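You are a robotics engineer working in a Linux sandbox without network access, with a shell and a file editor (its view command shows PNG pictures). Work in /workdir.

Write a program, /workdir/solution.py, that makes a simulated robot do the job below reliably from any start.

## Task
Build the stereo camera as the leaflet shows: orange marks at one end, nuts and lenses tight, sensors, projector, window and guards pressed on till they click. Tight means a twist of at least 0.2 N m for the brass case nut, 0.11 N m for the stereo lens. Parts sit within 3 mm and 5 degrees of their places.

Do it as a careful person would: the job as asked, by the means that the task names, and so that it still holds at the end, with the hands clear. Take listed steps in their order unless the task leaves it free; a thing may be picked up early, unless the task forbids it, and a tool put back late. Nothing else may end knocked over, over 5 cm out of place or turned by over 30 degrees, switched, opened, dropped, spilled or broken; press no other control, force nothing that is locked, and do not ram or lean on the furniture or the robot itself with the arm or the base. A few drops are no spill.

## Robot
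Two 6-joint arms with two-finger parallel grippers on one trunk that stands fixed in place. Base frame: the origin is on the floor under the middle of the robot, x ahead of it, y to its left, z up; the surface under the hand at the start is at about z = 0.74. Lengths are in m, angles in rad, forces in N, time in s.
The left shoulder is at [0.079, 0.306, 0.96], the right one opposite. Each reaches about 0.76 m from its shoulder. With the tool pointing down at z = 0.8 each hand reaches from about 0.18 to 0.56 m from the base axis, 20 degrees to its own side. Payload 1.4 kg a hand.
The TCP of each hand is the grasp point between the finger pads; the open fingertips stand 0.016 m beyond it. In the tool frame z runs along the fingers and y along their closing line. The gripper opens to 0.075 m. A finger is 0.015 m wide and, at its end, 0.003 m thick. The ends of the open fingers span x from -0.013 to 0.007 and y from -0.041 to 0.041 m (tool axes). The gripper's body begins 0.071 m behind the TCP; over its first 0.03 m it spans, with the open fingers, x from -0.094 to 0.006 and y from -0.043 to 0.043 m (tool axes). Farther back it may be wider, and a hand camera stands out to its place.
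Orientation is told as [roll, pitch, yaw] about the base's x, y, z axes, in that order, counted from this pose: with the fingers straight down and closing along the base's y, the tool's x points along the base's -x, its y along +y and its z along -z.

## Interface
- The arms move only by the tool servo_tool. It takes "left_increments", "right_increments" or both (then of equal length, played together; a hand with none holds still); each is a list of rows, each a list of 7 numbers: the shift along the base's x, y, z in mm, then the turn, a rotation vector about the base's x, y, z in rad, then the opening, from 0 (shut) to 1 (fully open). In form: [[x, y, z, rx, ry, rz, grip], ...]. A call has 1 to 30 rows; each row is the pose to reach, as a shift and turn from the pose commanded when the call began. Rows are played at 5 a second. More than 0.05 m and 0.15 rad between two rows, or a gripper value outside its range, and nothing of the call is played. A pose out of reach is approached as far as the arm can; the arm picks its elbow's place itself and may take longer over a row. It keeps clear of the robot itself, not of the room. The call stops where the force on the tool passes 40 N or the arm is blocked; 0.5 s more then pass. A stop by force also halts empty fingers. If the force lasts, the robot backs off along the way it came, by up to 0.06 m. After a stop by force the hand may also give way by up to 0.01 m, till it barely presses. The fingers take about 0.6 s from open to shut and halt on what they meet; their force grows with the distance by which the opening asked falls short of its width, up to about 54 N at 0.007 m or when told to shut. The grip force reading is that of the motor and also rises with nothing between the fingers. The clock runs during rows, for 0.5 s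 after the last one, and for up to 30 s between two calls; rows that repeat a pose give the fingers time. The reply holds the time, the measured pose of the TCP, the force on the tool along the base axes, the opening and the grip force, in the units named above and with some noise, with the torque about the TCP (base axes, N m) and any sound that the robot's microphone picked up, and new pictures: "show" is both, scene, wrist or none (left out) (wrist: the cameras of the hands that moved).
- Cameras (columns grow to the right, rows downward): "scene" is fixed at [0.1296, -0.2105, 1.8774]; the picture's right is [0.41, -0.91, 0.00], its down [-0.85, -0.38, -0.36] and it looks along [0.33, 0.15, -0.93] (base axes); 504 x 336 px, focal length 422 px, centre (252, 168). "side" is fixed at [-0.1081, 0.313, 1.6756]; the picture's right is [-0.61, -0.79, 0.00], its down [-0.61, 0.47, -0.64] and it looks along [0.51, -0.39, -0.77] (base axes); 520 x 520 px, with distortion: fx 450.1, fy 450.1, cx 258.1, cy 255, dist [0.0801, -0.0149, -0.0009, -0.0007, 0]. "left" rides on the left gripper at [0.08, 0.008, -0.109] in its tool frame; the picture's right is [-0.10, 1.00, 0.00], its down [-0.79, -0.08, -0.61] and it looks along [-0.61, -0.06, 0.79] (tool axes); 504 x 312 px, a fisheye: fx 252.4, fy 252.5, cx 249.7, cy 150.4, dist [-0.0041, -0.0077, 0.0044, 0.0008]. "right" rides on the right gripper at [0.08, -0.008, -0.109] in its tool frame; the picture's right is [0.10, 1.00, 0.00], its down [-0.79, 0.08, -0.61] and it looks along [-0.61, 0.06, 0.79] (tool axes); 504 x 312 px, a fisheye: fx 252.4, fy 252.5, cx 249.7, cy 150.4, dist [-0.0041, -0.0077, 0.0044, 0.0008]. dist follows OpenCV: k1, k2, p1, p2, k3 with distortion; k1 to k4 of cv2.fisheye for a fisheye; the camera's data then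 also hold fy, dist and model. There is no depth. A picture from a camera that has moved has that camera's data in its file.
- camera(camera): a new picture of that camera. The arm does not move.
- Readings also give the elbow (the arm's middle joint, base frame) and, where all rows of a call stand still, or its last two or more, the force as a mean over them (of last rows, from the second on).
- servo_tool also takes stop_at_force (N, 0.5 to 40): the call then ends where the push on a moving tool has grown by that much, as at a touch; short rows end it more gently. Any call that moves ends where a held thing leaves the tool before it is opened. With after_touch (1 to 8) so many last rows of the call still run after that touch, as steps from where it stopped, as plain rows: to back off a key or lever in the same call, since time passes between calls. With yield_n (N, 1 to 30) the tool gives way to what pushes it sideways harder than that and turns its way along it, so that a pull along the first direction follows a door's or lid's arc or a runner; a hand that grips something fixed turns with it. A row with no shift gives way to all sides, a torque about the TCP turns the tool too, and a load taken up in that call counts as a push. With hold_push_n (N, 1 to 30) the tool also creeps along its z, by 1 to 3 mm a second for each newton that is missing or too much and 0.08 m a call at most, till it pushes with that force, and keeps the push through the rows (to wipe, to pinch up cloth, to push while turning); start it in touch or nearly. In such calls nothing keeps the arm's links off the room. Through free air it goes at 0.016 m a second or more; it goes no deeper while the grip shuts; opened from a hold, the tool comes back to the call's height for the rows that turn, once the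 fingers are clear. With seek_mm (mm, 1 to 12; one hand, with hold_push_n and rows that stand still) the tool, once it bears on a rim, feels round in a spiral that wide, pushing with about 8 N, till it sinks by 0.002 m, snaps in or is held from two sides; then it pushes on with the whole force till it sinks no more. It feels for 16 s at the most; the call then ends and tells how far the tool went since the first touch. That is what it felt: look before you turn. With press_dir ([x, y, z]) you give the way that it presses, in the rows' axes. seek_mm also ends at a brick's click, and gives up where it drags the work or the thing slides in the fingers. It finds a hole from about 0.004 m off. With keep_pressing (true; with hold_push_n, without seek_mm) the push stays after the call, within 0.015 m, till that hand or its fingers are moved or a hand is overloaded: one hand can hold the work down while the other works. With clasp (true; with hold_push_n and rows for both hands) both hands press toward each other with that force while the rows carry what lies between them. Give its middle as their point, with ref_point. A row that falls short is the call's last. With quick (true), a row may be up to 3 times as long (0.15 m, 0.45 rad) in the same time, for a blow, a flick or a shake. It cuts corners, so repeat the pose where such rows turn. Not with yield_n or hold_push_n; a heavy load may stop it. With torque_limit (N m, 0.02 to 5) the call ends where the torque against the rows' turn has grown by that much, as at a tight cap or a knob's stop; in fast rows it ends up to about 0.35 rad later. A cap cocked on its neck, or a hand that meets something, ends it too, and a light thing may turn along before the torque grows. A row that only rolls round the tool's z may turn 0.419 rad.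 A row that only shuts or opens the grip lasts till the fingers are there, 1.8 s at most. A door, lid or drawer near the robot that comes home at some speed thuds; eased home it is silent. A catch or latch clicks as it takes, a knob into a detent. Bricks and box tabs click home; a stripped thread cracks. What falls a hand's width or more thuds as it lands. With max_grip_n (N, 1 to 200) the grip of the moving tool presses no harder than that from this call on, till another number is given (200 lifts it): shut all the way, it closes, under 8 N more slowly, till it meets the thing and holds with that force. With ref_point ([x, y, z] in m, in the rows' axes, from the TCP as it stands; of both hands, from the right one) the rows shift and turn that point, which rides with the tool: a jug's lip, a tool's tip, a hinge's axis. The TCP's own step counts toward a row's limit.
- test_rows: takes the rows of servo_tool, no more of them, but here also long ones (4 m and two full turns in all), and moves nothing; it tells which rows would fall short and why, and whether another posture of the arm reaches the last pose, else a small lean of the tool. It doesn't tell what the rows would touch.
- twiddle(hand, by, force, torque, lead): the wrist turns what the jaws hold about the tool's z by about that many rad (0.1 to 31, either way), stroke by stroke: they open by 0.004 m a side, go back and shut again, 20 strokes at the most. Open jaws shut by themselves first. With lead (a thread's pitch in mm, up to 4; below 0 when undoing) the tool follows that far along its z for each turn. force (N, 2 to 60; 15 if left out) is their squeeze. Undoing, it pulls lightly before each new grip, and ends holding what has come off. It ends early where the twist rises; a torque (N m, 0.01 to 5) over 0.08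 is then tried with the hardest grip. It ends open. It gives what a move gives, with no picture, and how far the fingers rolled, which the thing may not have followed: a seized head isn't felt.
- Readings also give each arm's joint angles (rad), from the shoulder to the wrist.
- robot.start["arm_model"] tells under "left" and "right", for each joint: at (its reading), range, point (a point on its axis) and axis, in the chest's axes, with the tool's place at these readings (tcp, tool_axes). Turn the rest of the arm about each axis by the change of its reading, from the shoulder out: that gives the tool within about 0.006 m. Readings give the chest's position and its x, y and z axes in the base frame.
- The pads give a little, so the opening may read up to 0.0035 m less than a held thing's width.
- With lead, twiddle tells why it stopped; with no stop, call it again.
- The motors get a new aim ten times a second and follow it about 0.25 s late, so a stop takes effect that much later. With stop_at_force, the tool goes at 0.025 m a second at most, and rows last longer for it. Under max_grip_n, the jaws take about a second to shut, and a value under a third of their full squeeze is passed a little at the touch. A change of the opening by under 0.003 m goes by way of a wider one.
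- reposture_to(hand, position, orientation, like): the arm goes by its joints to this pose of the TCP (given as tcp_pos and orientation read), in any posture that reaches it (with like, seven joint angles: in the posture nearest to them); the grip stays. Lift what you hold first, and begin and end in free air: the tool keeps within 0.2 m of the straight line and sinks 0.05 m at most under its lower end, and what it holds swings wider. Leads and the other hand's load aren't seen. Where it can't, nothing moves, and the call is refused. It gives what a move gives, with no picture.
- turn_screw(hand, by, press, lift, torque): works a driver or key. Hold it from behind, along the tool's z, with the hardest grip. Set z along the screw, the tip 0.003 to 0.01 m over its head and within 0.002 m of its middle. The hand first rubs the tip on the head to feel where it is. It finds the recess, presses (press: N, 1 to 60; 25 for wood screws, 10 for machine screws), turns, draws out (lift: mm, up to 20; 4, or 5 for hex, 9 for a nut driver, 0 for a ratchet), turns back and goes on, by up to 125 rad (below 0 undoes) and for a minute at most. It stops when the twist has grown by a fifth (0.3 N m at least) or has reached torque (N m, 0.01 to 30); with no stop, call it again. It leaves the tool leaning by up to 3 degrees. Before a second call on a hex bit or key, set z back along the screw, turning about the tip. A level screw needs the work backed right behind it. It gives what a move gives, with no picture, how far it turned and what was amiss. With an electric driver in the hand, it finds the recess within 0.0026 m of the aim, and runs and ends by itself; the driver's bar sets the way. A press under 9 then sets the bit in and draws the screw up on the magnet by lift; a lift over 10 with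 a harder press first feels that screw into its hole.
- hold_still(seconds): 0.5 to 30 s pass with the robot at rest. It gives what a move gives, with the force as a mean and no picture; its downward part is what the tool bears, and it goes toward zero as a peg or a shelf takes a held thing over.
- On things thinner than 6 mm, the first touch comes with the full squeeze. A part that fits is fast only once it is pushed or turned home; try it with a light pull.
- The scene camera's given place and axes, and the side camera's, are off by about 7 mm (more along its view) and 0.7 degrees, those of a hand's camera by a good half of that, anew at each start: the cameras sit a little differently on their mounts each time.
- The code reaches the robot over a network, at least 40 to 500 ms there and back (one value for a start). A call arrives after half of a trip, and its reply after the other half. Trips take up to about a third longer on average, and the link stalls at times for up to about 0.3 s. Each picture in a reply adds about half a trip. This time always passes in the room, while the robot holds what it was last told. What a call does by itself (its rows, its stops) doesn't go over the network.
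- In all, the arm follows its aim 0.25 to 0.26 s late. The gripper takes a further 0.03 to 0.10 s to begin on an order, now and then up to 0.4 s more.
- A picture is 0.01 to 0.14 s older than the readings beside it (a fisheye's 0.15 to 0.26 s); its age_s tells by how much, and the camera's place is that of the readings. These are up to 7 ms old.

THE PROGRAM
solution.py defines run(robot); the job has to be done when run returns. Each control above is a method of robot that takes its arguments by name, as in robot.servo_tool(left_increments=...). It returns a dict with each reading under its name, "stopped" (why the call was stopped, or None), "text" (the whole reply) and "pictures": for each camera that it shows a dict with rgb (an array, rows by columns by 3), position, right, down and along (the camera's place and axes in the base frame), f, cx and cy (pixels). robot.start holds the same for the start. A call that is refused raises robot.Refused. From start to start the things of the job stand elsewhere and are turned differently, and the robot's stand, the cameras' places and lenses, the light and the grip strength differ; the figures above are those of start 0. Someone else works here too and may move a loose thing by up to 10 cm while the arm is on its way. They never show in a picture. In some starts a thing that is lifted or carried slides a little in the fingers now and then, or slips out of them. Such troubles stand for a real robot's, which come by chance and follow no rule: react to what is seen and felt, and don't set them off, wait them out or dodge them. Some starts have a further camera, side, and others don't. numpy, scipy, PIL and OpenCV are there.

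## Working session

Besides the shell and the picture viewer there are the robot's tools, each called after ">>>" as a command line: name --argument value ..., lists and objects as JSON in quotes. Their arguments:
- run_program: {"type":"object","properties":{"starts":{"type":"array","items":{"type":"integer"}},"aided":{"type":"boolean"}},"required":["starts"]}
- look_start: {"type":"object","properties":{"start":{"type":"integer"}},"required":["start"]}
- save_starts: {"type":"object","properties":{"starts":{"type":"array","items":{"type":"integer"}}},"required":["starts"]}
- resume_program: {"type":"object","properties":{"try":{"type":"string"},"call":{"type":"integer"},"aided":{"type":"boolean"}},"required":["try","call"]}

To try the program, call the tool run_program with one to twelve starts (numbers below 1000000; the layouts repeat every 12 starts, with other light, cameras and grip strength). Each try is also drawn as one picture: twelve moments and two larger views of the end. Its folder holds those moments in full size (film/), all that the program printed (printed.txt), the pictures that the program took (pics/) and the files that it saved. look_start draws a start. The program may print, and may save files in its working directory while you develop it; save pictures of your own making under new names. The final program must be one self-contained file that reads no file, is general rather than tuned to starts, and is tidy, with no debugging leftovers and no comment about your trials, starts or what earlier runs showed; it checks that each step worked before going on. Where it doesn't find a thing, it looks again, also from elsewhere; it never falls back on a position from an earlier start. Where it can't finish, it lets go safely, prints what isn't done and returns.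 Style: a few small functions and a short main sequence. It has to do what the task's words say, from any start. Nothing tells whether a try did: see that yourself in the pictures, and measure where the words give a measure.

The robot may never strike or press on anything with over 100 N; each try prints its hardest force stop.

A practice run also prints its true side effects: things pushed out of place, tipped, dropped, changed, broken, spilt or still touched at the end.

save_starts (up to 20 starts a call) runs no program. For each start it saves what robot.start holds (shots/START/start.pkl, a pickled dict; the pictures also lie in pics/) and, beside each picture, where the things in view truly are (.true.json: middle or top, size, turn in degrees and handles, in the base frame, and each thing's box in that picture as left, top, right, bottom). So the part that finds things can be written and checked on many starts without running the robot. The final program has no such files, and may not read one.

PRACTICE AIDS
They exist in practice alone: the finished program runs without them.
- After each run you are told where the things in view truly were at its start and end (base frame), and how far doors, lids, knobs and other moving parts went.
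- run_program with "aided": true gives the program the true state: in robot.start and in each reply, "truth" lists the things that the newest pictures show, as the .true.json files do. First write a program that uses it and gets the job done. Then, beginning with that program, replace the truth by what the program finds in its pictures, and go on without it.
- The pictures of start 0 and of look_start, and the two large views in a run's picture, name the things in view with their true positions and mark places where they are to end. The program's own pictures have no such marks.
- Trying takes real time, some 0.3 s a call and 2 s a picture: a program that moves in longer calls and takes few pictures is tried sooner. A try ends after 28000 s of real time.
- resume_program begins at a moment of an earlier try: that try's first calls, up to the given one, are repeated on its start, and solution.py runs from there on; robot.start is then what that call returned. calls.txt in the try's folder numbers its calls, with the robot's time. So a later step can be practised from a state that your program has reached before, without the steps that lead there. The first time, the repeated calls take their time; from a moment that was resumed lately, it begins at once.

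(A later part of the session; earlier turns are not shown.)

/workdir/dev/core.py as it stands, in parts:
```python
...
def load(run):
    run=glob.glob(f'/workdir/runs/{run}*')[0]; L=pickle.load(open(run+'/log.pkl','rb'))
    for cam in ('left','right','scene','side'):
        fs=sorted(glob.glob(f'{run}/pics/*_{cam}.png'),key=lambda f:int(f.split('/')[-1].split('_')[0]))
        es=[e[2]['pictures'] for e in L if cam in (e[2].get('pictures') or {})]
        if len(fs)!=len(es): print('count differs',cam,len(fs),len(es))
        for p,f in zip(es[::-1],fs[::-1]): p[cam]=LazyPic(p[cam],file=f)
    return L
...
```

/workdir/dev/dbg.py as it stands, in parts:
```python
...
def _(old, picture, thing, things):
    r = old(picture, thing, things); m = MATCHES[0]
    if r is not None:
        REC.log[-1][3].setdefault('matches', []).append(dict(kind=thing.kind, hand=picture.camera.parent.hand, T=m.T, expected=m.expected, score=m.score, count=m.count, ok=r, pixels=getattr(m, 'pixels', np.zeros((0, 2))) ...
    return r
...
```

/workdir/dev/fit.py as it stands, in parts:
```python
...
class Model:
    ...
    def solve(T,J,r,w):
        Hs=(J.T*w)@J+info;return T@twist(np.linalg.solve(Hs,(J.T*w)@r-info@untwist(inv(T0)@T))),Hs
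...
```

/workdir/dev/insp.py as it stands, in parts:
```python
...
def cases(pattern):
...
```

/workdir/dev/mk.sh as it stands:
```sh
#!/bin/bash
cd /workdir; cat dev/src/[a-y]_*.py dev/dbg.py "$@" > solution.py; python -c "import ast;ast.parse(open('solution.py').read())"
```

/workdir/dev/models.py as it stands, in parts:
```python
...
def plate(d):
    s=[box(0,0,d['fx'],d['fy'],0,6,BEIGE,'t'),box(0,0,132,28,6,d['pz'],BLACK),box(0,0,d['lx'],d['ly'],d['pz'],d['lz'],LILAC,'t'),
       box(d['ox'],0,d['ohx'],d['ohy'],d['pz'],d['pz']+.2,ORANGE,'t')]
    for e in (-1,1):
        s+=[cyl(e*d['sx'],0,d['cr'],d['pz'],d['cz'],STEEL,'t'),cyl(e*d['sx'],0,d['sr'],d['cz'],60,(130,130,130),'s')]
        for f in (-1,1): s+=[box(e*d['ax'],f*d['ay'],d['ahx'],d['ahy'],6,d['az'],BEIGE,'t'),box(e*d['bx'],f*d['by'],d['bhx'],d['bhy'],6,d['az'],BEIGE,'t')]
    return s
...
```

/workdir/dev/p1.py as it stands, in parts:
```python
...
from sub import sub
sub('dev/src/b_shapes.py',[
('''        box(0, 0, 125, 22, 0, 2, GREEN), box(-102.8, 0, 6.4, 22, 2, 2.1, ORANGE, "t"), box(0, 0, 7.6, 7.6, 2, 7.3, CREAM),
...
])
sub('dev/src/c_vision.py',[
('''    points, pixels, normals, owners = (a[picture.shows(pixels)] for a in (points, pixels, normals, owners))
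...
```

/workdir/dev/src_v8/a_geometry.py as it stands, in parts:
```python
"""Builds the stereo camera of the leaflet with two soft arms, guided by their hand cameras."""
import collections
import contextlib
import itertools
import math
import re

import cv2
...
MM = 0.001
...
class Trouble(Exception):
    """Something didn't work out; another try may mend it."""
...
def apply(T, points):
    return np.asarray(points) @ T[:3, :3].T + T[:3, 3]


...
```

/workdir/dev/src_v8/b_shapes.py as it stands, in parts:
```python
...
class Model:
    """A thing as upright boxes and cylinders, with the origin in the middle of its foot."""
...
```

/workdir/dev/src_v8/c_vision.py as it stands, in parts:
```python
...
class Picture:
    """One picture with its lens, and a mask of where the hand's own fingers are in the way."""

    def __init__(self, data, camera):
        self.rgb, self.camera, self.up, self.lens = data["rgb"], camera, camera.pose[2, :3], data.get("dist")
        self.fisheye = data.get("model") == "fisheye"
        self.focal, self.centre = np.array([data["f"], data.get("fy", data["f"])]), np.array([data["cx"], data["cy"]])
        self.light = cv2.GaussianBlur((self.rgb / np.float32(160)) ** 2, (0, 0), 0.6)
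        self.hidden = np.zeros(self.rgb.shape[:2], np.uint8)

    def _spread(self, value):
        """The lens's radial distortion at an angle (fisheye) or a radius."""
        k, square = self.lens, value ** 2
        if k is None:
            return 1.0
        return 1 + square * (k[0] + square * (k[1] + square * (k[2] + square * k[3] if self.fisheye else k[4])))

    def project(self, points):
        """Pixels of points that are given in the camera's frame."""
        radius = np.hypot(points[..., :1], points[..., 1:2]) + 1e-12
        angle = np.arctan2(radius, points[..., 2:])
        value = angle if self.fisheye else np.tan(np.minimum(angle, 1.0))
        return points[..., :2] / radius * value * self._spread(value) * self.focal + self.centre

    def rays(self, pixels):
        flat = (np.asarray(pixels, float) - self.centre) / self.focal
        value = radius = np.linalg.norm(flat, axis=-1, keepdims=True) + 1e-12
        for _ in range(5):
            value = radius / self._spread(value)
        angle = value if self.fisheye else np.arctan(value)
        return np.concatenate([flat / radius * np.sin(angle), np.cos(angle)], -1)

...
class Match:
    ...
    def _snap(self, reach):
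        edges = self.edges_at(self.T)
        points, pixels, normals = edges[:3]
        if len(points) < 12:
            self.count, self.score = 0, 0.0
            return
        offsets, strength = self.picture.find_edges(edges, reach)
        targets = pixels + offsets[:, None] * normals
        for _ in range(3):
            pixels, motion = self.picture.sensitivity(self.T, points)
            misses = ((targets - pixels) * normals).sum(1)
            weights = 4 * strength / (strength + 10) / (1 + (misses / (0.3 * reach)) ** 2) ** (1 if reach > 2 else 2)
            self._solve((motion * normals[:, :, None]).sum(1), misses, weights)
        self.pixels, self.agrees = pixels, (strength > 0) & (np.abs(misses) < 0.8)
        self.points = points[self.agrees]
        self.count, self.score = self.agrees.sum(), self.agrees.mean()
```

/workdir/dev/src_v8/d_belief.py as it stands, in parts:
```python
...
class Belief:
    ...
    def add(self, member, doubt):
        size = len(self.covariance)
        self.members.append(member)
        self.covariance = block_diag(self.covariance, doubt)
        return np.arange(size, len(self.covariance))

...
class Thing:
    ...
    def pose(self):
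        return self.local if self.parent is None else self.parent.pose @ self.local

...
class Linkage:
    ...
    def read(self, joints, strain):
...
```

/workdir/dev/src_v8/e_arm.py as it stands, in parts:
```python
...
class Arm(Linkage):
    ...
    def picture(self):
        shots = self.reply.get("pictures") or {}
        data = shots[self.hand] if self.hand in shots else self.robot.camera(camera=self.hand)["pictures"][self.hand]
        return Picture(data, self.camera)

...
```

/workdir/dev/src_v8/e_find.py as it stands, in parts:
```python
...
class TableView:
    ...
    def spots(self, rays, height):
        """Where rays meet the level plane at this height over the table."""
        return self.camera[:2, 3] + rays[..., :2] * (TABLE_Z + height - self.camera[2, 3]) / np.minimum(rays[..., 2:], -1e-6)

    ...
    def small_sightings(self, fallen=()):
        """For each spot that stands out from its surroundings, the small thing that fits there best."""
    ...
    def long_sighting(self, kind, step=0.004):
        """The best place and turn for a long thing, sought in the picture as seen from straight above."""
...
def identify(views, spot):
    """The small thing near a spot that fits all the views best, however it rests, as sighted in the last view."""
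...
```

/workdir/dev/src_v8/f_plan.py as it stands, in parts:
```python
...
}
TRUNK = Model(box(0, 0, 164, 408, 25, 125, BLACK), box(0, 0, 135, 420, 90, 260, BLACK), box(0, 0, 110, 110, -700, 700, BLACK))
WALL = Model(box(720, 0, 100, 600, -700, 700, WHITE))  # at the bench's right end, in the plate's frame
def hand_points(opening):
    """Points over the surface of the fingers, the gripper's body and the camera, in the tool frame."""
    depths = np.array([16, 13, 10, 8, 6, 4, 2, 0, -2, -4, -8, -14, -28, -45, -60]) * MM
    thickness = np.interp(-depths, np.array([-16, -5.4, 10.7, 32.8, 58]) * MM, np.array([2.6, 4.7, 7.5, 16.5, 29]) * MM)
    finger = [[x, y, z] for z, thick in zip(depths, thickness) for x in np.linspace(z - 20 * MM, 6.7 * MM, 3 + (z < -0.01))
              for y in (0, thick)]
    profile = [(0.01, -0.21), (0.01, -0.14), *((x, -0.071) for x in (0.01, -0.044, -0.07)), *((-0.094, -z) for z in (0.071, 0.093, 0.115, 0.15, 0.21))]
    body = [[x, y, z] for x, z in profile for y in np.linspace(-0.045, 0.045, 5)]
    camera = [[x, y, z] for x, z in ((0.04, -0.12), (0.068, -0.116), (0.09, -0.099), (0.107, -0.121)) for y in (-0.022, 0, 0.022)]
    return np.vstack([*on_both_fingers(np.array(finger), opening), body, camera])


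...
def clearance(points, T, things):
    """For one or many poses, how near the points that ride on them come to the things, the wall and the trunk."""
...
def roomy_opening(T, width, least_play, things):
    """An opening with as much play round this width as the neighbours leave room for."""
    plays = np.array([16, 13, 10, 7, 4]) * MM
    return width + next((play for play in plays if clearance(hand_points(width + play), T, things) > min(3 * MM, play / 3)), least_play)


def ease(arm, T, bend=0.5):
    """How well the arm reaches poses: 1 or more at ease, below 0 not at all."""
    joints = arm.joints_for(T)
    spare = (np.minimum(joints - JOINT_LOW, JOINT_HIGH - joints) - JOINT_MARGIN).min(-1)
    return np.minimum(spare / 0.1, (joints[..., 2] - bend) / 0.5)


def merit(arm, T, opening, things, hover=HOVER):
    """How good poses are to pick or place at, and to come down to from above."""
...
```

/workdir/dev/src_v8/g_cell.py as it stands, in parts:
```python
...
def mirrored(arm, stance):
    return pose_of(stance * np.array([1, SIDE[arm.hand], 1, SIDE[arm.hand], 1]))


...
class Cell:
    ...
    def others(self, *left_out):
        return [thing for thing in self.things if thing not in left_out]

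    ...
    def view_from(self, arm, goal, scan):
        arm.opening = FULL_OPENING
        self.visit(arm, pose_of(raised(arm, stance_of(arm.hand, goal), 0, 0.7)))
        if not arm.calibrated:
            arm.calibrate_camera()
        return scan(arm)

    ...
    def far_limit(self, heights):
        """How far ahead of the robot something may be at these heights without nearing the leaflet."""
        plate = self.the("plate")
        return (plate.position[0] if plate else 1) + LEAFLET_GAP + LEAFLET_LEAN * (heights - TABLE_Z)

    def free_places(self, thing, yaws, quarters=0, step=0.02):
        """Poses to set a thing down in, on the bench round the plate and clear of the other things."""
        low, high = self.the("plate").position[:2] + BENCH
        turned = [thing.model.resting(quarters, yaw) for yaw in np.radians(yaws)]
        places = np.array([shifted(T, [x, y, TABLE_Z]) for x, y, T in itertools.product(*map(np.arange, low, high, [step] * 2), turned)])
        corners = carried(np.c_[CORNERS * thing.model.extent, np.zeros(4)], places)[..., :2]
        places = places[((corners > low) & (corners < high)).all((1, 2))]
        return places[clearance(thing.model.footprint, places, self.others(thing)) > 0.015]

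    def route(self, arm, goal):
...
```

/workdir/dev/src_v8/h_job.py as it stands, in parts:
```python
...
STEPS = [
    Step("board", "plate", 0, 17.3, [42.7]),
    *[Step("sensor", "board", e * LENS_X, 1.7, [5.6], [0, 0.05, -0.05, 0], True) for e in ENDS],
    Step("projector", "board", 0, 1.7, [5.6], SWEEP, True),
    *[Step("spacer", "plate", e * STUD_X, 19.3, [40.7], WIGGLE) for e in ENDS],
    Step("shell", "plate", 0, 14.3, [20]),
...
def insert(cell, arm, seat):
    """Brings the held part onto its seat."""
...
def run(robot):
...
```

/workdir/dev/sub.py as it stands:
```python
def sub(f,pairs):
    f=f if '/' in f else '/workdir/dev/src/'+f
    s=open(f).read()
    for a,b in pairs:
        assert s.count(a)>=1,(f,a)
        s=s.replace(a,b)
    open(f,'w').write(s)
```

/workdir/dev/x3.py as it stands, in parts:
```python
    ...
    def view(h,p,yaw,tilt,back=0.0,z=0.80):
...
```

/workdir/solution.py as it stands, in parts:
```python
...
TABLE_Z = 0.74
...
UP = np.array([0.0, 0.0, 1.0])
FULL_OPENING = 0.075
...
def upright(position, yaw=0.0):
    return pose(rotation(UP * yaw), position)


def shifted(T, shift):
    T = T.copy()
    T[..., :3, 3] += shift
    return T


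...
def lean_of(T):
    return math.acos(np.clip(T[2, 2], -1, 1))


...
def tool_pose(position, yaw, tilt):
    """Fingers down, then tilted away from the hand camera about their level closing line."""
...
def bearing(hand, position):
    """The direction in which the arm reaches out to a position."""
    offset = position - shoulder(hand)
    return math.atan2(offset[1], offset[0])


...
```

```bash
cd /workdir; cat > /tmp/e.py <<'E'
exec(open('dev/sub.py').read())
sub('f_plan.py',[('''    profile = [(0.01, -0.21), (0.01, -0.14), *((x, -0.071) for x in (0.01, -0.044, -0.07)), *((-0.094, -z) for z in (0.071, 0.093, 0.115, 0.15, 0.21))]
    body = [[x, y, z] for x, z in profile for y in np.linspace(-0.045, 0.045, 5)]
    camera = [[x, y, z] for x, z in ((0.04, -0.12), (0.068, -0.116), (0.09, -0.099), (0.107, -0.121)) for y in (-0.022, 0, 0.022)]
''','''    body = [[x, y, z] for x, z in BODY_PROFILE for y in np.linspace(-0.045, 0.045, 5)]
    camera = [[x, y, z] for x, z in CAMERA_PROFILE for y in (-0.022, 0, 0.022)]
'''),
('''of the fingers, the gripper's body and the camera''','''of the fingers, the gripper's body, the wrist and the camera'''),
('TRUNK = Model','''BODY_PROFILE = np.array([[10, -200], [10, -140], [10, -71], [-44, -71], [-70, -71], [-94, -71], [-94, -93], [-94, -115],
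                         [-135, -145], [-135, -170], [-135, -195]]) * MM  # x and z in the tool frame
CAMERA_PROFILE = np.array([[40, -120], [68, -116], [90, -99], [107, -121]]) * MM
TRUNK = Model''')])
sub('g_cell.py',[('''        return places[clearance(thing.model.footprint, places, self.others(thing)) > 0.015]
''','''        places = places[clearance(thing.model.footprint, places, self.others(thing)) > 0.015]
        if not len(places):
            raise Trouble(f"there is no free place for the {thing.kind}")
        return places
''')])
E
python /tmp/e.py; (OMP_NUM_THREADS=1 timeout 560 python dev/mock.py 0 1 2 3 4 5 100 101 102 > /tmp/m1.txt 2>&1 &  OMP_NUM_THREADS=1 timeout 560 python dev/mock.py 6 7 8 9 10 11 103 105 106 > /tmp/m2.txt 2>&1; wait); cat /tmp/m1.txt /tmp/m2.txt | sed 's/np.float64//g; s/np.int64//g; s/clip ((0.0).*worst/worst/' | sed -E 's/(worst .{50}).*/\1/' | cut -c1-300; head -c 600 runs/031_start146/calls.txt; grep -c . runs/031_start146/calls.txt; grep -i "torque" runs/031_start146/calls.txt | tail -3 | cut -c1-300; ls runs/031_start146
```

```text
0 15 <238 src1.0 v0.86> boa:l1.0>(0.39,0.10,15) boa:r0.9 sen:r0.8 sen:r0.6 pro:r0.8{ [24. 29.] [116.  29.]} spa:l0.9 spa:r0.9 <670 src0.7 v0.69> she:r0.7>(0.55,-0.44,90) she:r0.8 nut:l0.8[r150] nut:l0.4[r165] len:r0.9[r165] len:r0.9[r165] win:r0.8 gua:r0.9 gua:r0.9
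    clock 1027 calls 453 pics 229 cpu 26 worst ((0.0022), 'sensor', ['set_opening', 'place_part',
1 15 boa:l0.9 sen:l0.8 sen:l0.8 pro:l0.8{ [-106.   22.] [-14.  22.]} spa:l0.9 spa:l0.9 she:r0.8 nut:l0.8[l165] nut:l0.8[r140] len:l0.9[l165] len:r0.9[l130] win:l0.8 gua:l0.8 gua:r0.9
    clock 954 calls 424 pics 215 cpu 17 worst ((0.001), 'projector', ['set_opening', 'place_part
2 15 boa:r0.9 sen:r0.8 sen:r0.8 pro:l0.8{ [-96.  29.] [-4. 29.]} spa:l0.9 spa:r0.9 she:r0.9 nut:l0.8[l165] nut:r0.8[r165] len:r0.9[r165] len:r0.9[r165] win:r0.8 gua:r0.9 gua:r0.9
    clock 954 calls 423 pics 215 cpu 21 worst ((0.0016), 'projector', ['set_opening', 'place_par
3 15 <522 src1.0 v0.85> boa:l0.9>(0.53,0.36,-105) boa:l0.9 sen:l0.8 sen:r0.8 pro:l0.8{ [-106.   22.] [-14.  22.]} spa:l0.9 spa:r0.9 <798 src0.7 v0.67> she:r0.7>(0.55,-0.36,90) she:r0.9 nut:l0.8[l165] nut:l0.8[r165] len:r0.9[l165] len:r0.9[r165] win:l0.8 gua:r0.9 gua:r0.9
    clock 1037 calls 454 pics 229 cpu 27 worst ((0.001), 'projector', ['set_opening', 'place_part
4 15 <176 src0.9 v0.82> boa:l0.8>(0.50,0.23,0) boa:l0.9 sen:l0.8 sen:l0.8 pro:l0.8{ [-96.  29.] [-4. 29.]} spa:l0.9 spa:l0.9 <1060 src1.0 v0.84> she:r1.0>(0.40,0.13,60) she:l0.8 nut:l0.8[l165] nut:l0.8[r150] len:l0.9[l150] len:r0.9[r140] win:l0.8 gua:r0.9 gua:r0.9
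    clock 1028 calls 452 pics 229 cpu 25 worst ((0.0016), 'projector', ['set_opening', 'place_par
5 15 <280 src1.0 v0.86> boa:l0.9>(0.48,0.47,-165) boa:l0.9 sen:l0.8 sen:l0.8 pro:l0.8{ [-96.  29.] [-4. 29.]} spa:l0.9 spa:r0.9 <664 src0.7 v0.69> she:r0.7>(0.56,-0.29,105) she:r0.8 nut:l0.8[l165] nut:l0.8[r150] len:r0.9[l150] len:r0.9[r140] win:l0.8 gua:r0.9 gua:r0.9
    clock 1022 calls 450 pics 229 cpu 24 worst ((0.0016), 'projector', ['set_opening', 'place_par
100 15 <156 src0.9 v0.13> boa:l0.9>(0.44,0.23,15) <156 src1.0 v0.86> boa:l1.0>(0.44,0.15,-90) boa:l0.9 sen:l0.8 sen:l0.8 pro:l1.0>(0.35,0.35,0) pro:l0.8{ [-96.  29.] [-4. 29.]} spa:l0.9 spa:l0.9>(0.40,0.10,0) spa:r0.9 <1042 src1.0 v0.84> she:r1.0>(0.40,0.13,60) she:l0.8 nut:l0.9>(0.35,0.30,0) nut:l0
    clock 1564 calls 665 pics 334 cpu 44 worst ((0.0016), 'projector', ['set_opening', 'place_par
101 15 <254 src1.0 v0.86> boa:l0.9>(0.48,0.47,-165) boa:l0.9 sen:l0.8 sen:l1.0>(0.31,0.15,-150/) <935 src1.0 v0.91> sen:l0.9>(0.35,0.19,60/) sen:l0.9>(0.35,0.20,0) sen:l0.8 <960 src1.0 v0.94> pro:l0.9>(0.35,0.36,-60/) pro:l1.0>(0.35,0.35,0) pro:l0.8{ [-96.  29.] [-4. 29.]} spa:l0.8>(0.45,-0.00,0) sp
    clock 1624 calls 691 pics 348 cpu 44 worst ((0.0016), 'projector', ['set_opening', 'place_par
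102 15 boa:l0.9 sen:l0.8 sen:l0.8>(0.45,0.36,-60/) <843 src0.9 v0.93> sen:l0.9>(0.40,0.39,90/) sen:l1.0>(0.40,0.40,0) sen:l0.7 pro:l0.6{ [-96.  36.] [-4. 36.]} spa:l0.9 <924 src1.0 v0.97> spa:l1.0>(0.46,0.20,180/) spa:l1.0>(0.35,0.25,0) spa:r0.8 <1176 src0.7 v0.70> she:r0.7>(0.56,-0.34,105) she:r0.8
    clock 1474 calls 631 pics 320 cpu 40 worst ((0.0015), 'projector', ['set_opening', 'place_par
6 15 boa:l0.9 sen:l0.8 sen:l0.7 pro:l0.6{ [-96.  36.] [-4. 36.]} spa:l0.9 spa:l0.8 <1190 src0.7 v0.70> she:r0.7>(0.56,-0.34,105) she:r0.8 nut:l0.8[l150] nut:r0.8[r165] len:r0.9[l140] len:r0.9[r150] win:r0.8 gua:r0.9 gua:r0.9
    clock 975 calls 433 pics 222 cpu 24 worst ((0.0015), 'projector', ['set_opening', 'place_par
7 15 <180 src0.1 v0.08> boa:l0.1 sen:l0.8 sen:l0.7 <486 src1.0 v0.28> pro:l0.3{ [-76.  36.] [16. 36.]} spa:l0.9 spa:r0.9 <770 src0.6 v0.39> she:r0.6>(0.47,-0.03,-90) she:l0.4 nut:l0.8[l140] nut:l0.8[r120] len:l0.9[l120] len:r0.9[r110] win:l0.8 gua:r0.8 gua:r0.9
    clock 989 calls 438 pics 222 cpu 26 worst ((0.001), 'projector', ['set_opening', 'place_part
8 15 <346 src1.0 v0.85> boa:l0.9>(0.41,0.18,-15) boa:r0.8 sen:r0.8 sen:r0.8 pro:l0.5{ [-96.  43.] [-4. 43.]} spa:l0.9 spa:r0.8 she:r0.9 nut:l0.8[r150] nut:l0.4[r165] len:r0.9[r165] len:r0.9[r165] win:r0.8 gua:r0.9 gua:r0.9
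    clock 992 calls 438 pics 222 cpu 21 worst ((0.0012), 'projector', ['set_opening', 'place_par
9 15 boa:l0.8 sen:r0.8 sen:r0.8 pro:l0.5{ [-96.  43.] [-4. 43.]} spa:r0.9 spa:l0.5 <812 src0.7 v0.70> she:r0.7>(0.49,-0.42,-120) she:r0.9 nut:l0.8[r150] nut:r0.8[r165] len:r0.9[r165] len:r0.9[r165] win:r0.8 gua:r0.9 gua:r0.9
    clock 987 calls 436 pics 222 cpu 24 worst ((0.0012), 'projector', ['set_opening', 'place_par
10 15 <218 src1.0 v0.85> boa:l0.9>(0.45,0.23,165) boa:l0.8 sen:l0.8 sen:l0.7 pro:l0.8{ [-96.  29.] [-4. 29.]} spa:r0.9 spa:r0.9 <1128 src0.7 v0.70> she:r0.7>(0.55,-0.39,-90) she:r0.9 nut:l0.8[l165] nut:r0.8[r165] len:r0.9[r150] len:r0.9[r165] win:r0.8 gua:r0.9 gua:r0.9
    clock 1012 calls 448 pics 229 cpu 28 worst ((0.0016), 'projector', ['set_opening', 'place_par
11 15 <322 src0.9 v0.86> boa:l0.9>(0.48,0.49,-165) boa:l0.9 sen:l0.8 sen:l0.8 pro:l0.8{ [-96.  29.] [-4. 29.]} spa:l0.9 spa:l0.9 <910 src0.7 v0.62> she:r0.6>(0.44,-0.15,150) she:r0.8 nut:l0.8[l165] nut:l0.8[r150] len:r0.9[l150] len:r0.9[r140] win:r0.8 gua:r0.9 gua:r0.9
    clock 1004 calls 448 pics 229 cpu 25 worst ((0.0016), 'projector', ['set_opening', 'place_par
103 15 <180 src0.1 v0.08> boa:l0.1 sen:l0.8 sen:l0.5>(0.45,0.19,60/) <957 src1.0 v0.89> sen:r1.0>(0.40,0.09,60/) sen:l0.9>(0.40,0.10,0) sen:r0.8 <962 src0.9 v0.92> pro:l0.9>(0.45,0.34,90/) pro:l0.9>(0.45,0.35,0) <487 src1.0 v0.28> pro:l0.3{ [-76.  36.] [16. 36.]} spa:l0.9 spa:r0.9 <776 src0.6 v0.39>
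    clock 1391 calls 594 pics 299 cpu 37 worst ((0.0003), 'sensor', ['glide', 'set_down', 'fetch'
105 15 boa:l0.8 sen:l0.8 sen:r0.9>(0.35,-0.04,-60/) <993 src1.0 v0.95> sen:l1.0>(0.30,-0.09,-120/) sen:r1.0>(0.30,-0.15,0) sen:r0.8 <1007 src1.0 v0.97> pro:l1.0>(0.30,0.34,60/) pro:l1.0>(0.35,0.35,0) pro:l0.5{ [-96.  43.] [-4. 43.]} spa:l0.3>(0.40,-0.05,0) spa:l0.9 <1064 src1.0 v0.93> spa:l0.9>(0.30
    clock 1635 calls 693 pics 348 cpu 48 worst ((0.0009), 'spacer', ['set_opening', 'pick_up', 'f
106 15 <210 src1.0 v0.85> boa:l0.9>(0.45,0.23,165) boa:l0.8 sen:l0.8 sen:l0.7 pro:l1.0>(0.26,0.30,180/) <980 src1.0 v0.95> pro:l0.9>(0.30,0.21,-120/) pro:r0.9>(0.35,-0.10,0) pro:r0.9{ [34. 15.] [126.  15.]} spa:l0.9 spa:r1.0>(0.30,-0.25,0) spa:r0.9 <1128 src0.7 v0.70> she:r0.7>(0.55,-0.39,-90) she:r
    clock 1330 calls 576 pics 292 cpu 46 worst ((0.0021000000000000003), 'projector', ['set_openi
1 2.5 s servo_tool
2 7.2 s servo_tool
3 11.2 s servo_tool
4 18.5 s servo_tool
5 24.0 s servo_tool
6 29.7 s servo_tool
7 35.8 s servo_tool
8 39.8 s servo_tool
9 46.9 s servo_tool
10 52.6 s servo_tool
11 56.8 s servo_tool
12 61.8 s servo_tool
13 65.1 s servo_tool
14 68.1 s servo_tool
15 72.9 s servo_tool
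16 76.2 s servo_tool
17 79.2 s servo_tool
18 82.0 s servo_tool
19 85.3 s servo_tool
20 89.3 s servo_tool
21 95.1 s servo_tool
22 100.2 s servo_tool
23 105.1 s servo_tool
24 110.8 s servo_tool
25 114.8 s servo_tool
26 120.9 s servo_tool
27 126.5 s servo_tool
28 132.1 s servo_tool
29 138.3 s servo716
calls.txt
film
film.png
log.pkl
log.txt
pics
printed.txt
solution.py
```

```bash
cd /workdir; cat > /tmp/e.py <<'E'
exec(open('dev/sub.py').read())
sub('c_vision.py',[('''        self.pixels, self.agrees = pixels, (strength > 0) & (np.abs(misses) < 0.8)
        self.points = points[self.agrees]
        self.count, self.score = self.agrees.sum(), self.agrees.mean()''','''        agrees = (strength > 0) & (np.abs(misses) < 0.8)
        self.points, self.count, self.score = points[agrees], agrees.sum(), agrees.mean()''')])
sub('a_geometry.py',[('''"""Builds the stereo camera of the leaflet with two soft arms, guided by their hand cameras."""
''','''"""Builds the stereo camera of the leaflet with two soft arms, guided by their hand cameras.

The parts are found by laying simple models of them on the pictures. One filter keeps track of them and of the errors
in the arms' readings, so that a held part can be lined up with its seat by sight. STEPS lists the leaflet's steps;
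each is checked by sight, by its click or by its torque before the next one begins.
"""
''')])
sub('dev/dbg.py',[("pixels=getattr(m, 'pixels', np.zeros((0, 2))).astype(np.float32), agrees=getattr(m, 'agrees', np.zeros(0, bool))","pixels=picture.project(apply(m.T, getattr(m, 'points', np.zeros((0, 3))))).astype(np.float32), agrees=np.ones(len(getattr(m, 'points', [])), bool)")])
E
python /tmp/e.py; cat dev/src/[a-y]_*.py > /tmp/final.py; wc /tmp/final.py; python -m pyflakes /tmp/final.py; awk 'length>135{print FNR": "length": "$0}' /tmp/final.py; python - <<'E'
import ast,re,collections
s=open('/tmp/final.py').read();t=ast.parse(s)
w=collections.Counter(re.findall(r'\w+',s))
names=set()
for n in ast.walk(t):
    if isinstance(n,(ast.FunctionDef,ast.ClassDef)): names.add(n.name)
    if isinstance(n,ast.Name) and isinstance(n.ctx,ast.Store): names.add(n.id)
    if isinstance(n,ast.Attribute) and isinstance(n.ctx,ast.Store): names.add(n.attr)
    if isinstance(n,ast.arg): names.add(n.arg)
print([n for n in names if w[n]<2])
print(sorted([(n.end_lineno-n.lineno+1,n.name) for n in ast.walk(t) if isinstance(n,ast.FunctionDef)])[-12:])
E
grep -h '"model"' shots/*/pics/*_{left,right}.json 2>/dev/null | sort | uniq -c | head; ls shots | wc -l; python - <<'E'
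import pickle,glob,collections
c=collections.Counter()
for f in glob.glob('/workdir/shots/*/start.pkl'):
    p=pickle.load(open(f,'rb'))['pictures']
    for h in ('left','right'): c[p[h].get('model'),p[h]['rgb'].shape]+=1
print(c)
E
```

```text
 1932 12094 98615 /tmp/final.py
208: 139:         self.outline = np.array([[*point, z] for (rim, _), heights in zip(self.rims, self.heights) for point in rim[::4] for z in heights])
311: 137:     "lens": Model(cylinder(0, 15, 5.7, 39, BLACK), cylinder(0, 11.5, 0, 5.7, (110, 110, 110), "bs"), disc(0, 13.8, 39.5, (95, 95, 105))),
472: 136:         self.doubt, twisting = (np.sqrt(np.einsum("nki,ij,nkj->n", m, covariance, m).mean()) for m in (motion, motion - motion.mean(0)))
728: 143:     unmoved, moved = (evidence @ np.linalg.solve(np.linalg.inv(doubt) + information, evidence) for doubt in (expected, expected + thing.slack))
1014: 140:         grid = np.stack(np.meshgrid(*map(np.arange, spots.min(0) - half * step, spots.max(0) + half * step, [step] * 2), indexing="ij"), -1)
1052: 137:     pixels = [tuple(view.pixels(upright(spot), np.zeros(3)).astype(int).clip(0, np.array(view.valid.shape[::-1]) - 1)) for view in views]
1151: 136:     return width + next((play for play in plays if clearance(hand_points(width + play), T, things) > min(3 * MM, play / 3)), least_play)
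1239: 138:         strokes += [(np.ptp(run) + 4 * bend - 0.6 * abs(tilt - 0.3) - 0.3 * len(arm.mishaps), arm, tilt, run[-1], run[0]) for run in runs]
1253: 137: PLATE_VIEWS = np.array([[-0.06, 0.06, 0.19, -0.2, 0.1], [-0.12, 0.1, 0.15, -0.6, 0.3], [-0.03, 0.03, 0.12, -0.2, 0.4]])  # from the plate
1275: 137:     rows = np.max([5 * np.linalg.norm(steps[:, :3], axis=1), 1.8 * np.linalg.norm(steps[:, 3:], axis=1), 1.5 * np.abs(bends)], 0) / speed
1397: 139:         poses = tool_pose(np.r_[spot[:2], TABLE_Z] + np.outer(heights, UP), bearing(arm.hand, spot) + turns, tilts) @ upright([0.04, 0, 0])
1454: 138:             shown = (self.view_from(arm, shifted(mirrored(arm, view), plate.position), self.scan_long).get(plate) for view in PLATE_VIEWS)
1481: 137:         places = np.array([shifted(T, [x, y, TABLE_Z]) for x, y, T in itertools.product(*map(np.arange, low, high, [step] * 2), turned)])
1500: 150:             front = [np.r_[np.clip(x, near_limit, self.far_limit(z - drop) - sweep), y, z, yaw, max(tilt, least_tilt)] for x, y, z, yaw, tilt in over]
1503: 138:             routes.append((min(clearance(points, poses, obstacles).min() - needed, (ease(arm, poses, 0.5).min() + 0.3) / 20, 0), stances))
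1619: 139:         value = merit(arm, tools, arm.held_width + 12 * MM, cell.others(thing)) - np.linalg.norm(tools[:, :3, 3] - arm.pose[:3, 3], axis=1)
[]
[(20, 'cast'), (20, 'visible_edges'), (21, '__init__'), (21, 'pick_up'), (21, 'recognise'), (21, 'scan'), (21, 'search'), (24, 'play'), (25, 'insert'), (27, 'find'), (27, 'try_entry'), (32, 'screw_down')]
      1 {"position": [0.0842, -0.5439, 1.0985], "right": [-0.0949, 0.9953, -0.0154], "down": [0.7866, 0.0844, 0.6116], "along": [0.6101, 0.046, -0.791], "f": 252.4, "cx": 249.7, "cy": 150.4, "fy": 252.5, "dist": [-0.0041, -0.0077, 0.0044, 0.0008], "model": "fisheye", "age_s": 0.162}
      1 {"position": [0.1267, -0.5232, 1.0692], "right": [-0.0948, 0.9954, -0.0146], "down": [0.7878, 0.084, 0.6103], "along": [0.6087, 0.0464, -0.7921], "f": 252.4, "cx": 249.7, "cy": 150.4, "fy": 252.5, "dist": [-0.0041, -0.0077, 0.0044, 0.0008], "model": "fisheye", "age_s": 0.193}
      1 {"position": [0.1612, -0.3195, 1.0967], "right": [-0.1046, 0.9945, 0.0044], "down": [0.7874, 0.0801, 0.6113], "along": [0.6076, 0.0674, -0.7914], "f": 252.4, "cx": 249.7, "cy": 150.4, "fy": 252.5, "dist": [-0.0041, -0.0077, 0.0044, 0.0008], "model": "fisheye", "age_s": 0.236}
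      1 {"position": [0.1622, -0.4925, 1.1189], "right": [-0.0968, 0.9953, -0.0113], "down": [0.7839, 0.0833, 0.6153], "along": [0.6133, 0.0507, -0.7882], "f": 252.4, "cx": 249.7, "cy": 150.4, "fy": 252.5, "dist": [-0.0041, -0.0077, 0.0044, 0.0008], "model": "fisheye", "age_s": 0.241}
      1 {"position": [0.1624, -0.4938, 1.069], "right": [-0.0978, 0.9952, -0.0032], "down": [0.7898, 0.0795, 0.6083], "along": [0.6056, 0.057, -0.7938], "f": 252.4, "cx": 249.7, "cy": 150.4, "fy": 252.5, "dist": [-0.0041, -0.0077, 0.0044, 0.0008], "model": "fisheye", "age_s": 0.175}
      1 {"position": [0.176, 0.0991, 1.1184], "right": [0.1002, 0.9949, -0.0114], "down": [0.7891, -0.0724, 0.6099], "along": [0.606, -0.0701, -0.7924], "f": 252.4, "cx": 249.7, "cy": 150.4, "fy": 252.5, "dist": [-0.0041, -0.0077, 0.0044, 0.0008], "model": "fisheye", "age_s": 0.182}
      1 {"position": [0.1769, 0.0991, 1.1094], "right": [0.099, 0.9951, -0.0072], "down": [0.7893, -0.0742, 0.6095], "along": [0.606, -0.066, -0.7927], "f": 252.4, "cx": 249.7, "cy": 150.4, "fy": 252.5, "dist": [-0.0041, -0.0077, 0.0044, 0.0008], "model": "fisheye", "age_s": 0.186}
      1 {"position": [0.1774, 0.4706, 1.1314], "right": [0.0973, 0.9951, 0.015], "down": [0.783, -0.086, 0.6161], "along": [0.6143, -0.0482, -0.7876], "f": 252.4, "cx": 249.7, "cy": 150.4, "fy": 252.5, "dist": [-0.0041, -0.0077, 0.0044, 0.0008], "model": "fisheye", "age_s": 0.231}
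      1 {"position": [0.1788, 0.4708, 1.0697], "right": [0.0981, 0.9952, 0.01], "down": [0.7918, -0.0841, 0.6049], "along": [0.6027, -0.0514, -0.7963], "f": 252.4, "cx": 249.7, "cy": 150.4, "fy": 252.5, "dist": [-0.0041, -0.0077, 0.0044, 0.0008], "model": "fisheye", "age_s": 0.161}
      1 {"position": [0.1817, 0.4726, 1.0687], "right": [0.0963, 0.9953, 0.0097], "down": [0.7861, -0.082, 0.6127], "along": [0.6106, -0.0514, -0.7903], "f": 252.4, "cx": 249.7, "cy": 150.4, "fy": 252.5, "dist": [-0.0041, -0.0077, 0.0044, 0.0008], "model": "fisheye", "age_s": 0.241}
32
Counter({('fisheye', (312, 504, 3)): 64})
python3.13: No module named pyflakes
```

```bash
cd /workdir; cat > /tmp/e.py <<'E'
exec(open('dev/sub.py').read())
sub('c_vision.py',[('''        self.rgb, self.camera, self.up, self.lens = data["rgb"], camera, camera.pose[2, :3], data.get("dist")
        self.fisheye = data.get("model") == "fisheye"
        self.focal, self.centre = np.array([data["f"], data.get("fy", data["f"])]), np.array([data["cx"], data["cy"]])''',
'''        self.rgb, self.camera, self.up, self.lens = data["rgb"], camera, camera.pose[2, :3], data["dist"]
        self.focal, self.centre = np.array([data["f"], data["fy"]]), np.array([data["cx"], data["cy"]])'''),
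('''    """One picture with its lens, and''','''    """One picture of a hand camera with its fisheye lens, and'''),
('''    def _spread(self, value):
        """The lens's radial distortion at an angle (fisheye) or a radius."""
        k, square = self.lens, value ** 2
        if k is None:
            return 1.0
        return 1 + square * (k[0] + square * (k[1] + square * (k[2] + square * k[3] if self.fisheye else k[4])))
''','''    def _distortion(self, angle):
        k, square = self.lens, angle ** 2
        return 1 + square * (k[0] + square * (k[1] + square * (k[2] + square * k[3])))
'''),
('''        value = angle if self.fisheye else np.tan(np.minimum(angle, 1.0))
        return points[..., :2] / radius * value * self._spread(value) * self.focal + self.centre''',
'''        return points[..., :2] / radius * angle * self._distortion(angle) * self.focal + self.centre'''),
('''        value = radius = np.linalg.norm(flat, axis=-1, keepdims=True) + 1e-12
        for _ in range(5):
            value = radius / self._spread(value)
        angle = value if self.fisheye else np.arctan(value)
''','''        angle = radius = np.linalg.norm(flat, axis=-1, keepdims=True) + 1e-12
        for _ in range(5):
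            angle = radius / self._distortion(angle)
'''),
('''        self.doubt, twisting = (np.sqrt(np.einsum("nki,ij,nkj->n", m, covariance, m).mean()) for m in (motion, motion - motion.mean(0)))
''','''        self.doubt, twisting = (np.sqrt(np.einsum("nki,ij,nkj->n", part, covariance, part).mean())
                                for part in (motion, motion - motion.mean(0)))
''')])
sub('b_shapes.py',[('''        self.outline = np.array([[*point, z] for (rim, _), heights in zip(self.rims, self.heights) for point in rim[::4] for z in heights])
''','''        self.outline = np.array([[*point, z] for (rim, _), heights in zip(self.rims, self.heights)
                                 for point in rim[::4] for z in heights])
'''),
('''    "lens": Model(cylinder''','''    "lens": Model(
        cylinder''')])
sub('d_belief.py',[('''    unmoved, moved = (evidence @ np.linalg.solve(np.linalg.inv(doubt) + information, evidence) for doubt in (expected, expected + thing.slack))
''','''    unmoved, moved = (evidence @ np.linalg.solve(np.linalg.inv(doubt) + information, evidence)
                      for doubt in (expected, expected + thing.slack))
''')])
sub('e_find.py',[('''        grid = np.stack(np.meshgrid(*map(np.arange, spots.min(0) - half * step, spots.max(0) + half * step, [step] * 2), indexing="ij"), -1)
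''','''        lines = map(np.arange, spots.min(0) - half * step, spots.max(0) + half * step, [step] * 2)
        grid = np.stack(np.meshgrid(*lines, indexing="ij"), -1)
'''),
('''    pixels = [tuple(view.pixels(upright(spot), np.zeros(3)).astype(int).clip(0, np.array(view.valid.shape[::-1]) - 1)) for view in views]
''','''    last_pixel = np.array(views[0].valid.shape[::-1]) - 1
    pixels = [tuple(view.pixels(np.eye(4), spot).astype(int).clip(0, last_pixel)) for view in views]
''')])
sub('f_plan.py',[('''    plays = np.array([16, 13, 10, 7, 4]) * MM
    return width + next((play for play in plays if clearance(hand_points(width + play), T, things) > min(3 * MM, play / 3)), least_play)
''','''    for play in np.array([16, 13, 10, 7, 4]) * MM:
        if clearance(hand_points(width + play), T, things) > min(3 * MM, play / 3):
            return width + play
    return width + least_play
'''),
('''        strokes += [(np.ptp(run) + 4 * bend - 0.6 * abs(tilt - 0.3) - 0.3 * len(arm.mishaps), arm, tilt, run[-1], run[0]) for run in runs]
''','''        steadiness = 4 * bend - 0.6 * abs(tilt - 0.3) - 0.3 * len(arm.mishaps)
        strokes += [(np.ptp(run) + steadiness, arm, tilt, run[-1], run[0]) for run in runs]
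''')])
sub('g_cell.py',[('''PLATE_VIEWS = np.array([[-0.06, 0.06, 0.19, -0.2, 0.1], [-0.12, 0.1, 0.15, -0.6, 0.3], [-0.03, 0.03, 0.12, -0.2, 0.4]])  # from the plate
''','''# The same for the plate, counted from it.
PLATE_VIEWS = np.array([[-0.06, 0.06, 0.19, -0.2, 0.1], [-0.12, 0.1, 0.15, -0.6, 0.3], [-0.03, 0.03, 0.12, -0.2, 0.4]])
'''),
('''    rows = np.max([5 * np.linalg.norm(steps[:, :3], axis=1), 1.8 * np.linalg.norm(steps[:, 3:], axis=1), 1.5 * np.abs(bends)], 0) / speed
''','''    shifts, turns = np.linalg.norm(steps[:, :3], axis=1), np.linalg.norm(steps[:, 3:], axis=1)
    rows = np.max([5 * shifts, 1.8 * turns, 1.5 * np.abs(bends)], 0) / speed
'''),
('''        poses = tool_pose(np.r_[spot[:2], TABLE_Z] + np.outer(heights, UP), bearing(arm.hand, spot) + turns, tilts) @ upright([0.04, 0, 0])
        points = hand_points(FULL_OPENING)
''','''        above, points = np.r_[spot[:2], TABLE_Z] + np.outer(heights, UP), hand_points(FULL_OPENING)
        poses = tool_pose(above, bearing(arm.hand, spot) + turns, tilts) @ upright([0.04, 0, 0])
'''),
('''            shown = (self.view_from(arm, shifted(mirrored(arm, view), plate.position), self.scan_long).get(plate) for view in PLATE_VIEWS)
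''','''            goals = (shifted(mirrored(arm, view), plate.position) for view in PLATE_VIEWS)
            shown = (self.view_from(arm, goal, self.scan_long).get(plate) for goal in goals)
'''),
('''        places = np.array([shifted(T, [x, y, TABLE_Z]) for x, y, T in itertools.product(*map(np.arange, low, high, [step] * 2), turned)])
''','''        lines = map(np.arange, low, high, [step] * 2)
        places = np.array([shifted(T, [x, y, TABLE_Z]) for x, y, T in itertools.product(*lines, turned)])
'''),
('''            front = [np.r_[np.clip(x, near_limit, self.far_limit(z - drop) - sweep), y, z, yaw, max(tilt, least_tilt)] for x, y, z, yaw, tilt in over]
''','''            front = [np.r_[np.clip(x, near_limit, self.far_limit(z - drop) - sweep), y, z, yaw, max(tilt, least_tilt)]
                     for x, y, z, yaw, tilt in over]
'''),
('''            routes.append((min(clearance(points, poses, obstacles).min() - needed, (ease(arm, poses, 0.5).min() + 0.3) / 20, 0), stances))
            if routes[-1][0] == 0:
                break
''','''            margin = min(clearance(points, poses, obstacles).min() - needed, (ease(arm, poses, 0.5).min() + 0.3) / 20)
            if margin >= 0:
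                return stances
            routes.append((margin, stances))
''')])
sub('h_job.py',[('''        value = merit(arm, tools, arm.held_width + 12 * MM, cell.others(thing)) - np.linalg.norm(tools[:, :3, 3] - arm.pose[:3, 3], axis=1)
''','''        distances = np.linalg.norm(tools[:, :3, 3] - arm.pose[:3, 3], axis=1)
        value = merit(arm, tools, arm.held_width + 12 * MM, cell.others(thing)) - distances
''')])
E
python /tmp/e.py; (OMP_NUM_THREADS=1 timeout 560 python dev/mock.py 0 7 > /tmp/m1.txt 2>&1 &  OMP_NUM_THREADS=1 timeout 560 python dev/mock.py 101 > /tmp/m2.txt 2>&1; wait); cat /tmp/m1.txt /tmp/m2.txt | sed 's/np.float64//g; s/np.int64//g; s/clip ((0.0).*worst/worst/' | sed -E 's/(worst .{50}).*/\1/' | cut -c1-200
cat > /tmp/t.py <<'E'
import sys; sys.path.insert(0,'/workdir/dev')
from insp import *
for n,(name,I,views,t) in enumerate(cases('031_start150')):
    r=identify(views,I['spot']);print(name,r.kind,round(r.quality,2),round(lean_of(r.pose),1),'|',I['result'][1],round(I['result'][0],2))
    if n==3: print([(s.kind,round(s.quality,2)) for s in views[0].small_sightings(['sensor'])],views[0].long_sighting('board').quality);break
E
timeout 300 python /tmp/t.py; cat dev/src/[a-y]_*.py > solution.py; rm -rf dev/src_v9; cp -r dev/src dev/src_v9; md5sum solution.py
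```

```text
0 15 <238 src1.0 v0.86> boa:l1.0>(0.39,0.10,15) boa:r0.9 sen:r0.8 sen:r0.6 pro:r0.8{ [24. 29.] [116.  29.]} spa:l0.9 spa:r0.9 <670 src0.7 v0.69> she:r0.7>(0.55,-0.44,90) she:r0.8 nut:l0.8[r150] nut:l0
    clock 1027 calls 453 pics 229 cpu 26 worst ((0.0022), 'sensor', ['set_opening', 'place_part',
7 15 <180 src0.1 v0.08> boa:l0.1 sen:l0.8 sen:l0.7 <486 src1.0 v0.28> pro:l0.3{ [-76.  36.] [16. 36.]} spa:l0.9 spa:r0.9 <770 src0.6 v0.39> she:r0.6>(0.47,-0.03,-90) she:l0.4 nut:l0.8[l140] nut:l0.8[r
    clock 989 calls 438 pics 222 cpu 25 worst ((0.001), 'projector', ['set_opening', 'place_part
101 15 <254 src1.0 v0.86> boa:l0.9>(0.48,0.47,-165) boa:l0.9 sen:l0.8 sen:l1.0>(0.31,0.15,-150/) <935 src1.0 v0.91> sen:l0.9>(0.35,0.19,60/) sen:l0.9>(0.35,0.20,0) sen:l0.8 <960 src1.0 v0.94> pro:l0.9
    clock 1624 calls 691 pics 348 cpu 45 worst ((0.0016), 'projector', ['set_opening', 'place_par
150#52 sensor 0.85 0.0 | sensor 0.85
150#78 sensor 0.83 1.6 | sensor 0.83
150#96 sensor 0.93 1.6 | sensor 0.93
150#113 sensor 0.91 0.0 | sensor 0.91
[('sensor', np.float64(0.78)), ('window', np.float64(0.23)), ('spacer', np.float64(-0.93)), ('sensor', np.float64(-1.0)), ('sensor', np.float64(0.77)), ('sensor', np.float64(-1.0)), ('sensor', np.float64(0.9)), ('sensor', np.float64(0.78)), ('spacer', np.float64(-0.6))] 0.5168488623013049
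66d545c96d3730c95a60d325c2955a9d  solution.py
```

```bash
cd /workdir; md5sum solution.py; cat dev/src/[a-y]_*.py | md5sum; wc -l solution.py; ls runs | tail -5; df -h /workdir | tail -1
```

```text
66d545c96d3730c95a60d325c2955a9d  solution.py
66d545c96d3730c95a60d325c2955a9d  -
1942 solution.py
031_start147
031_start148
031_start150
031_start151
031_start152
/dev/vda        252G  6.0G   76G   8% /
```

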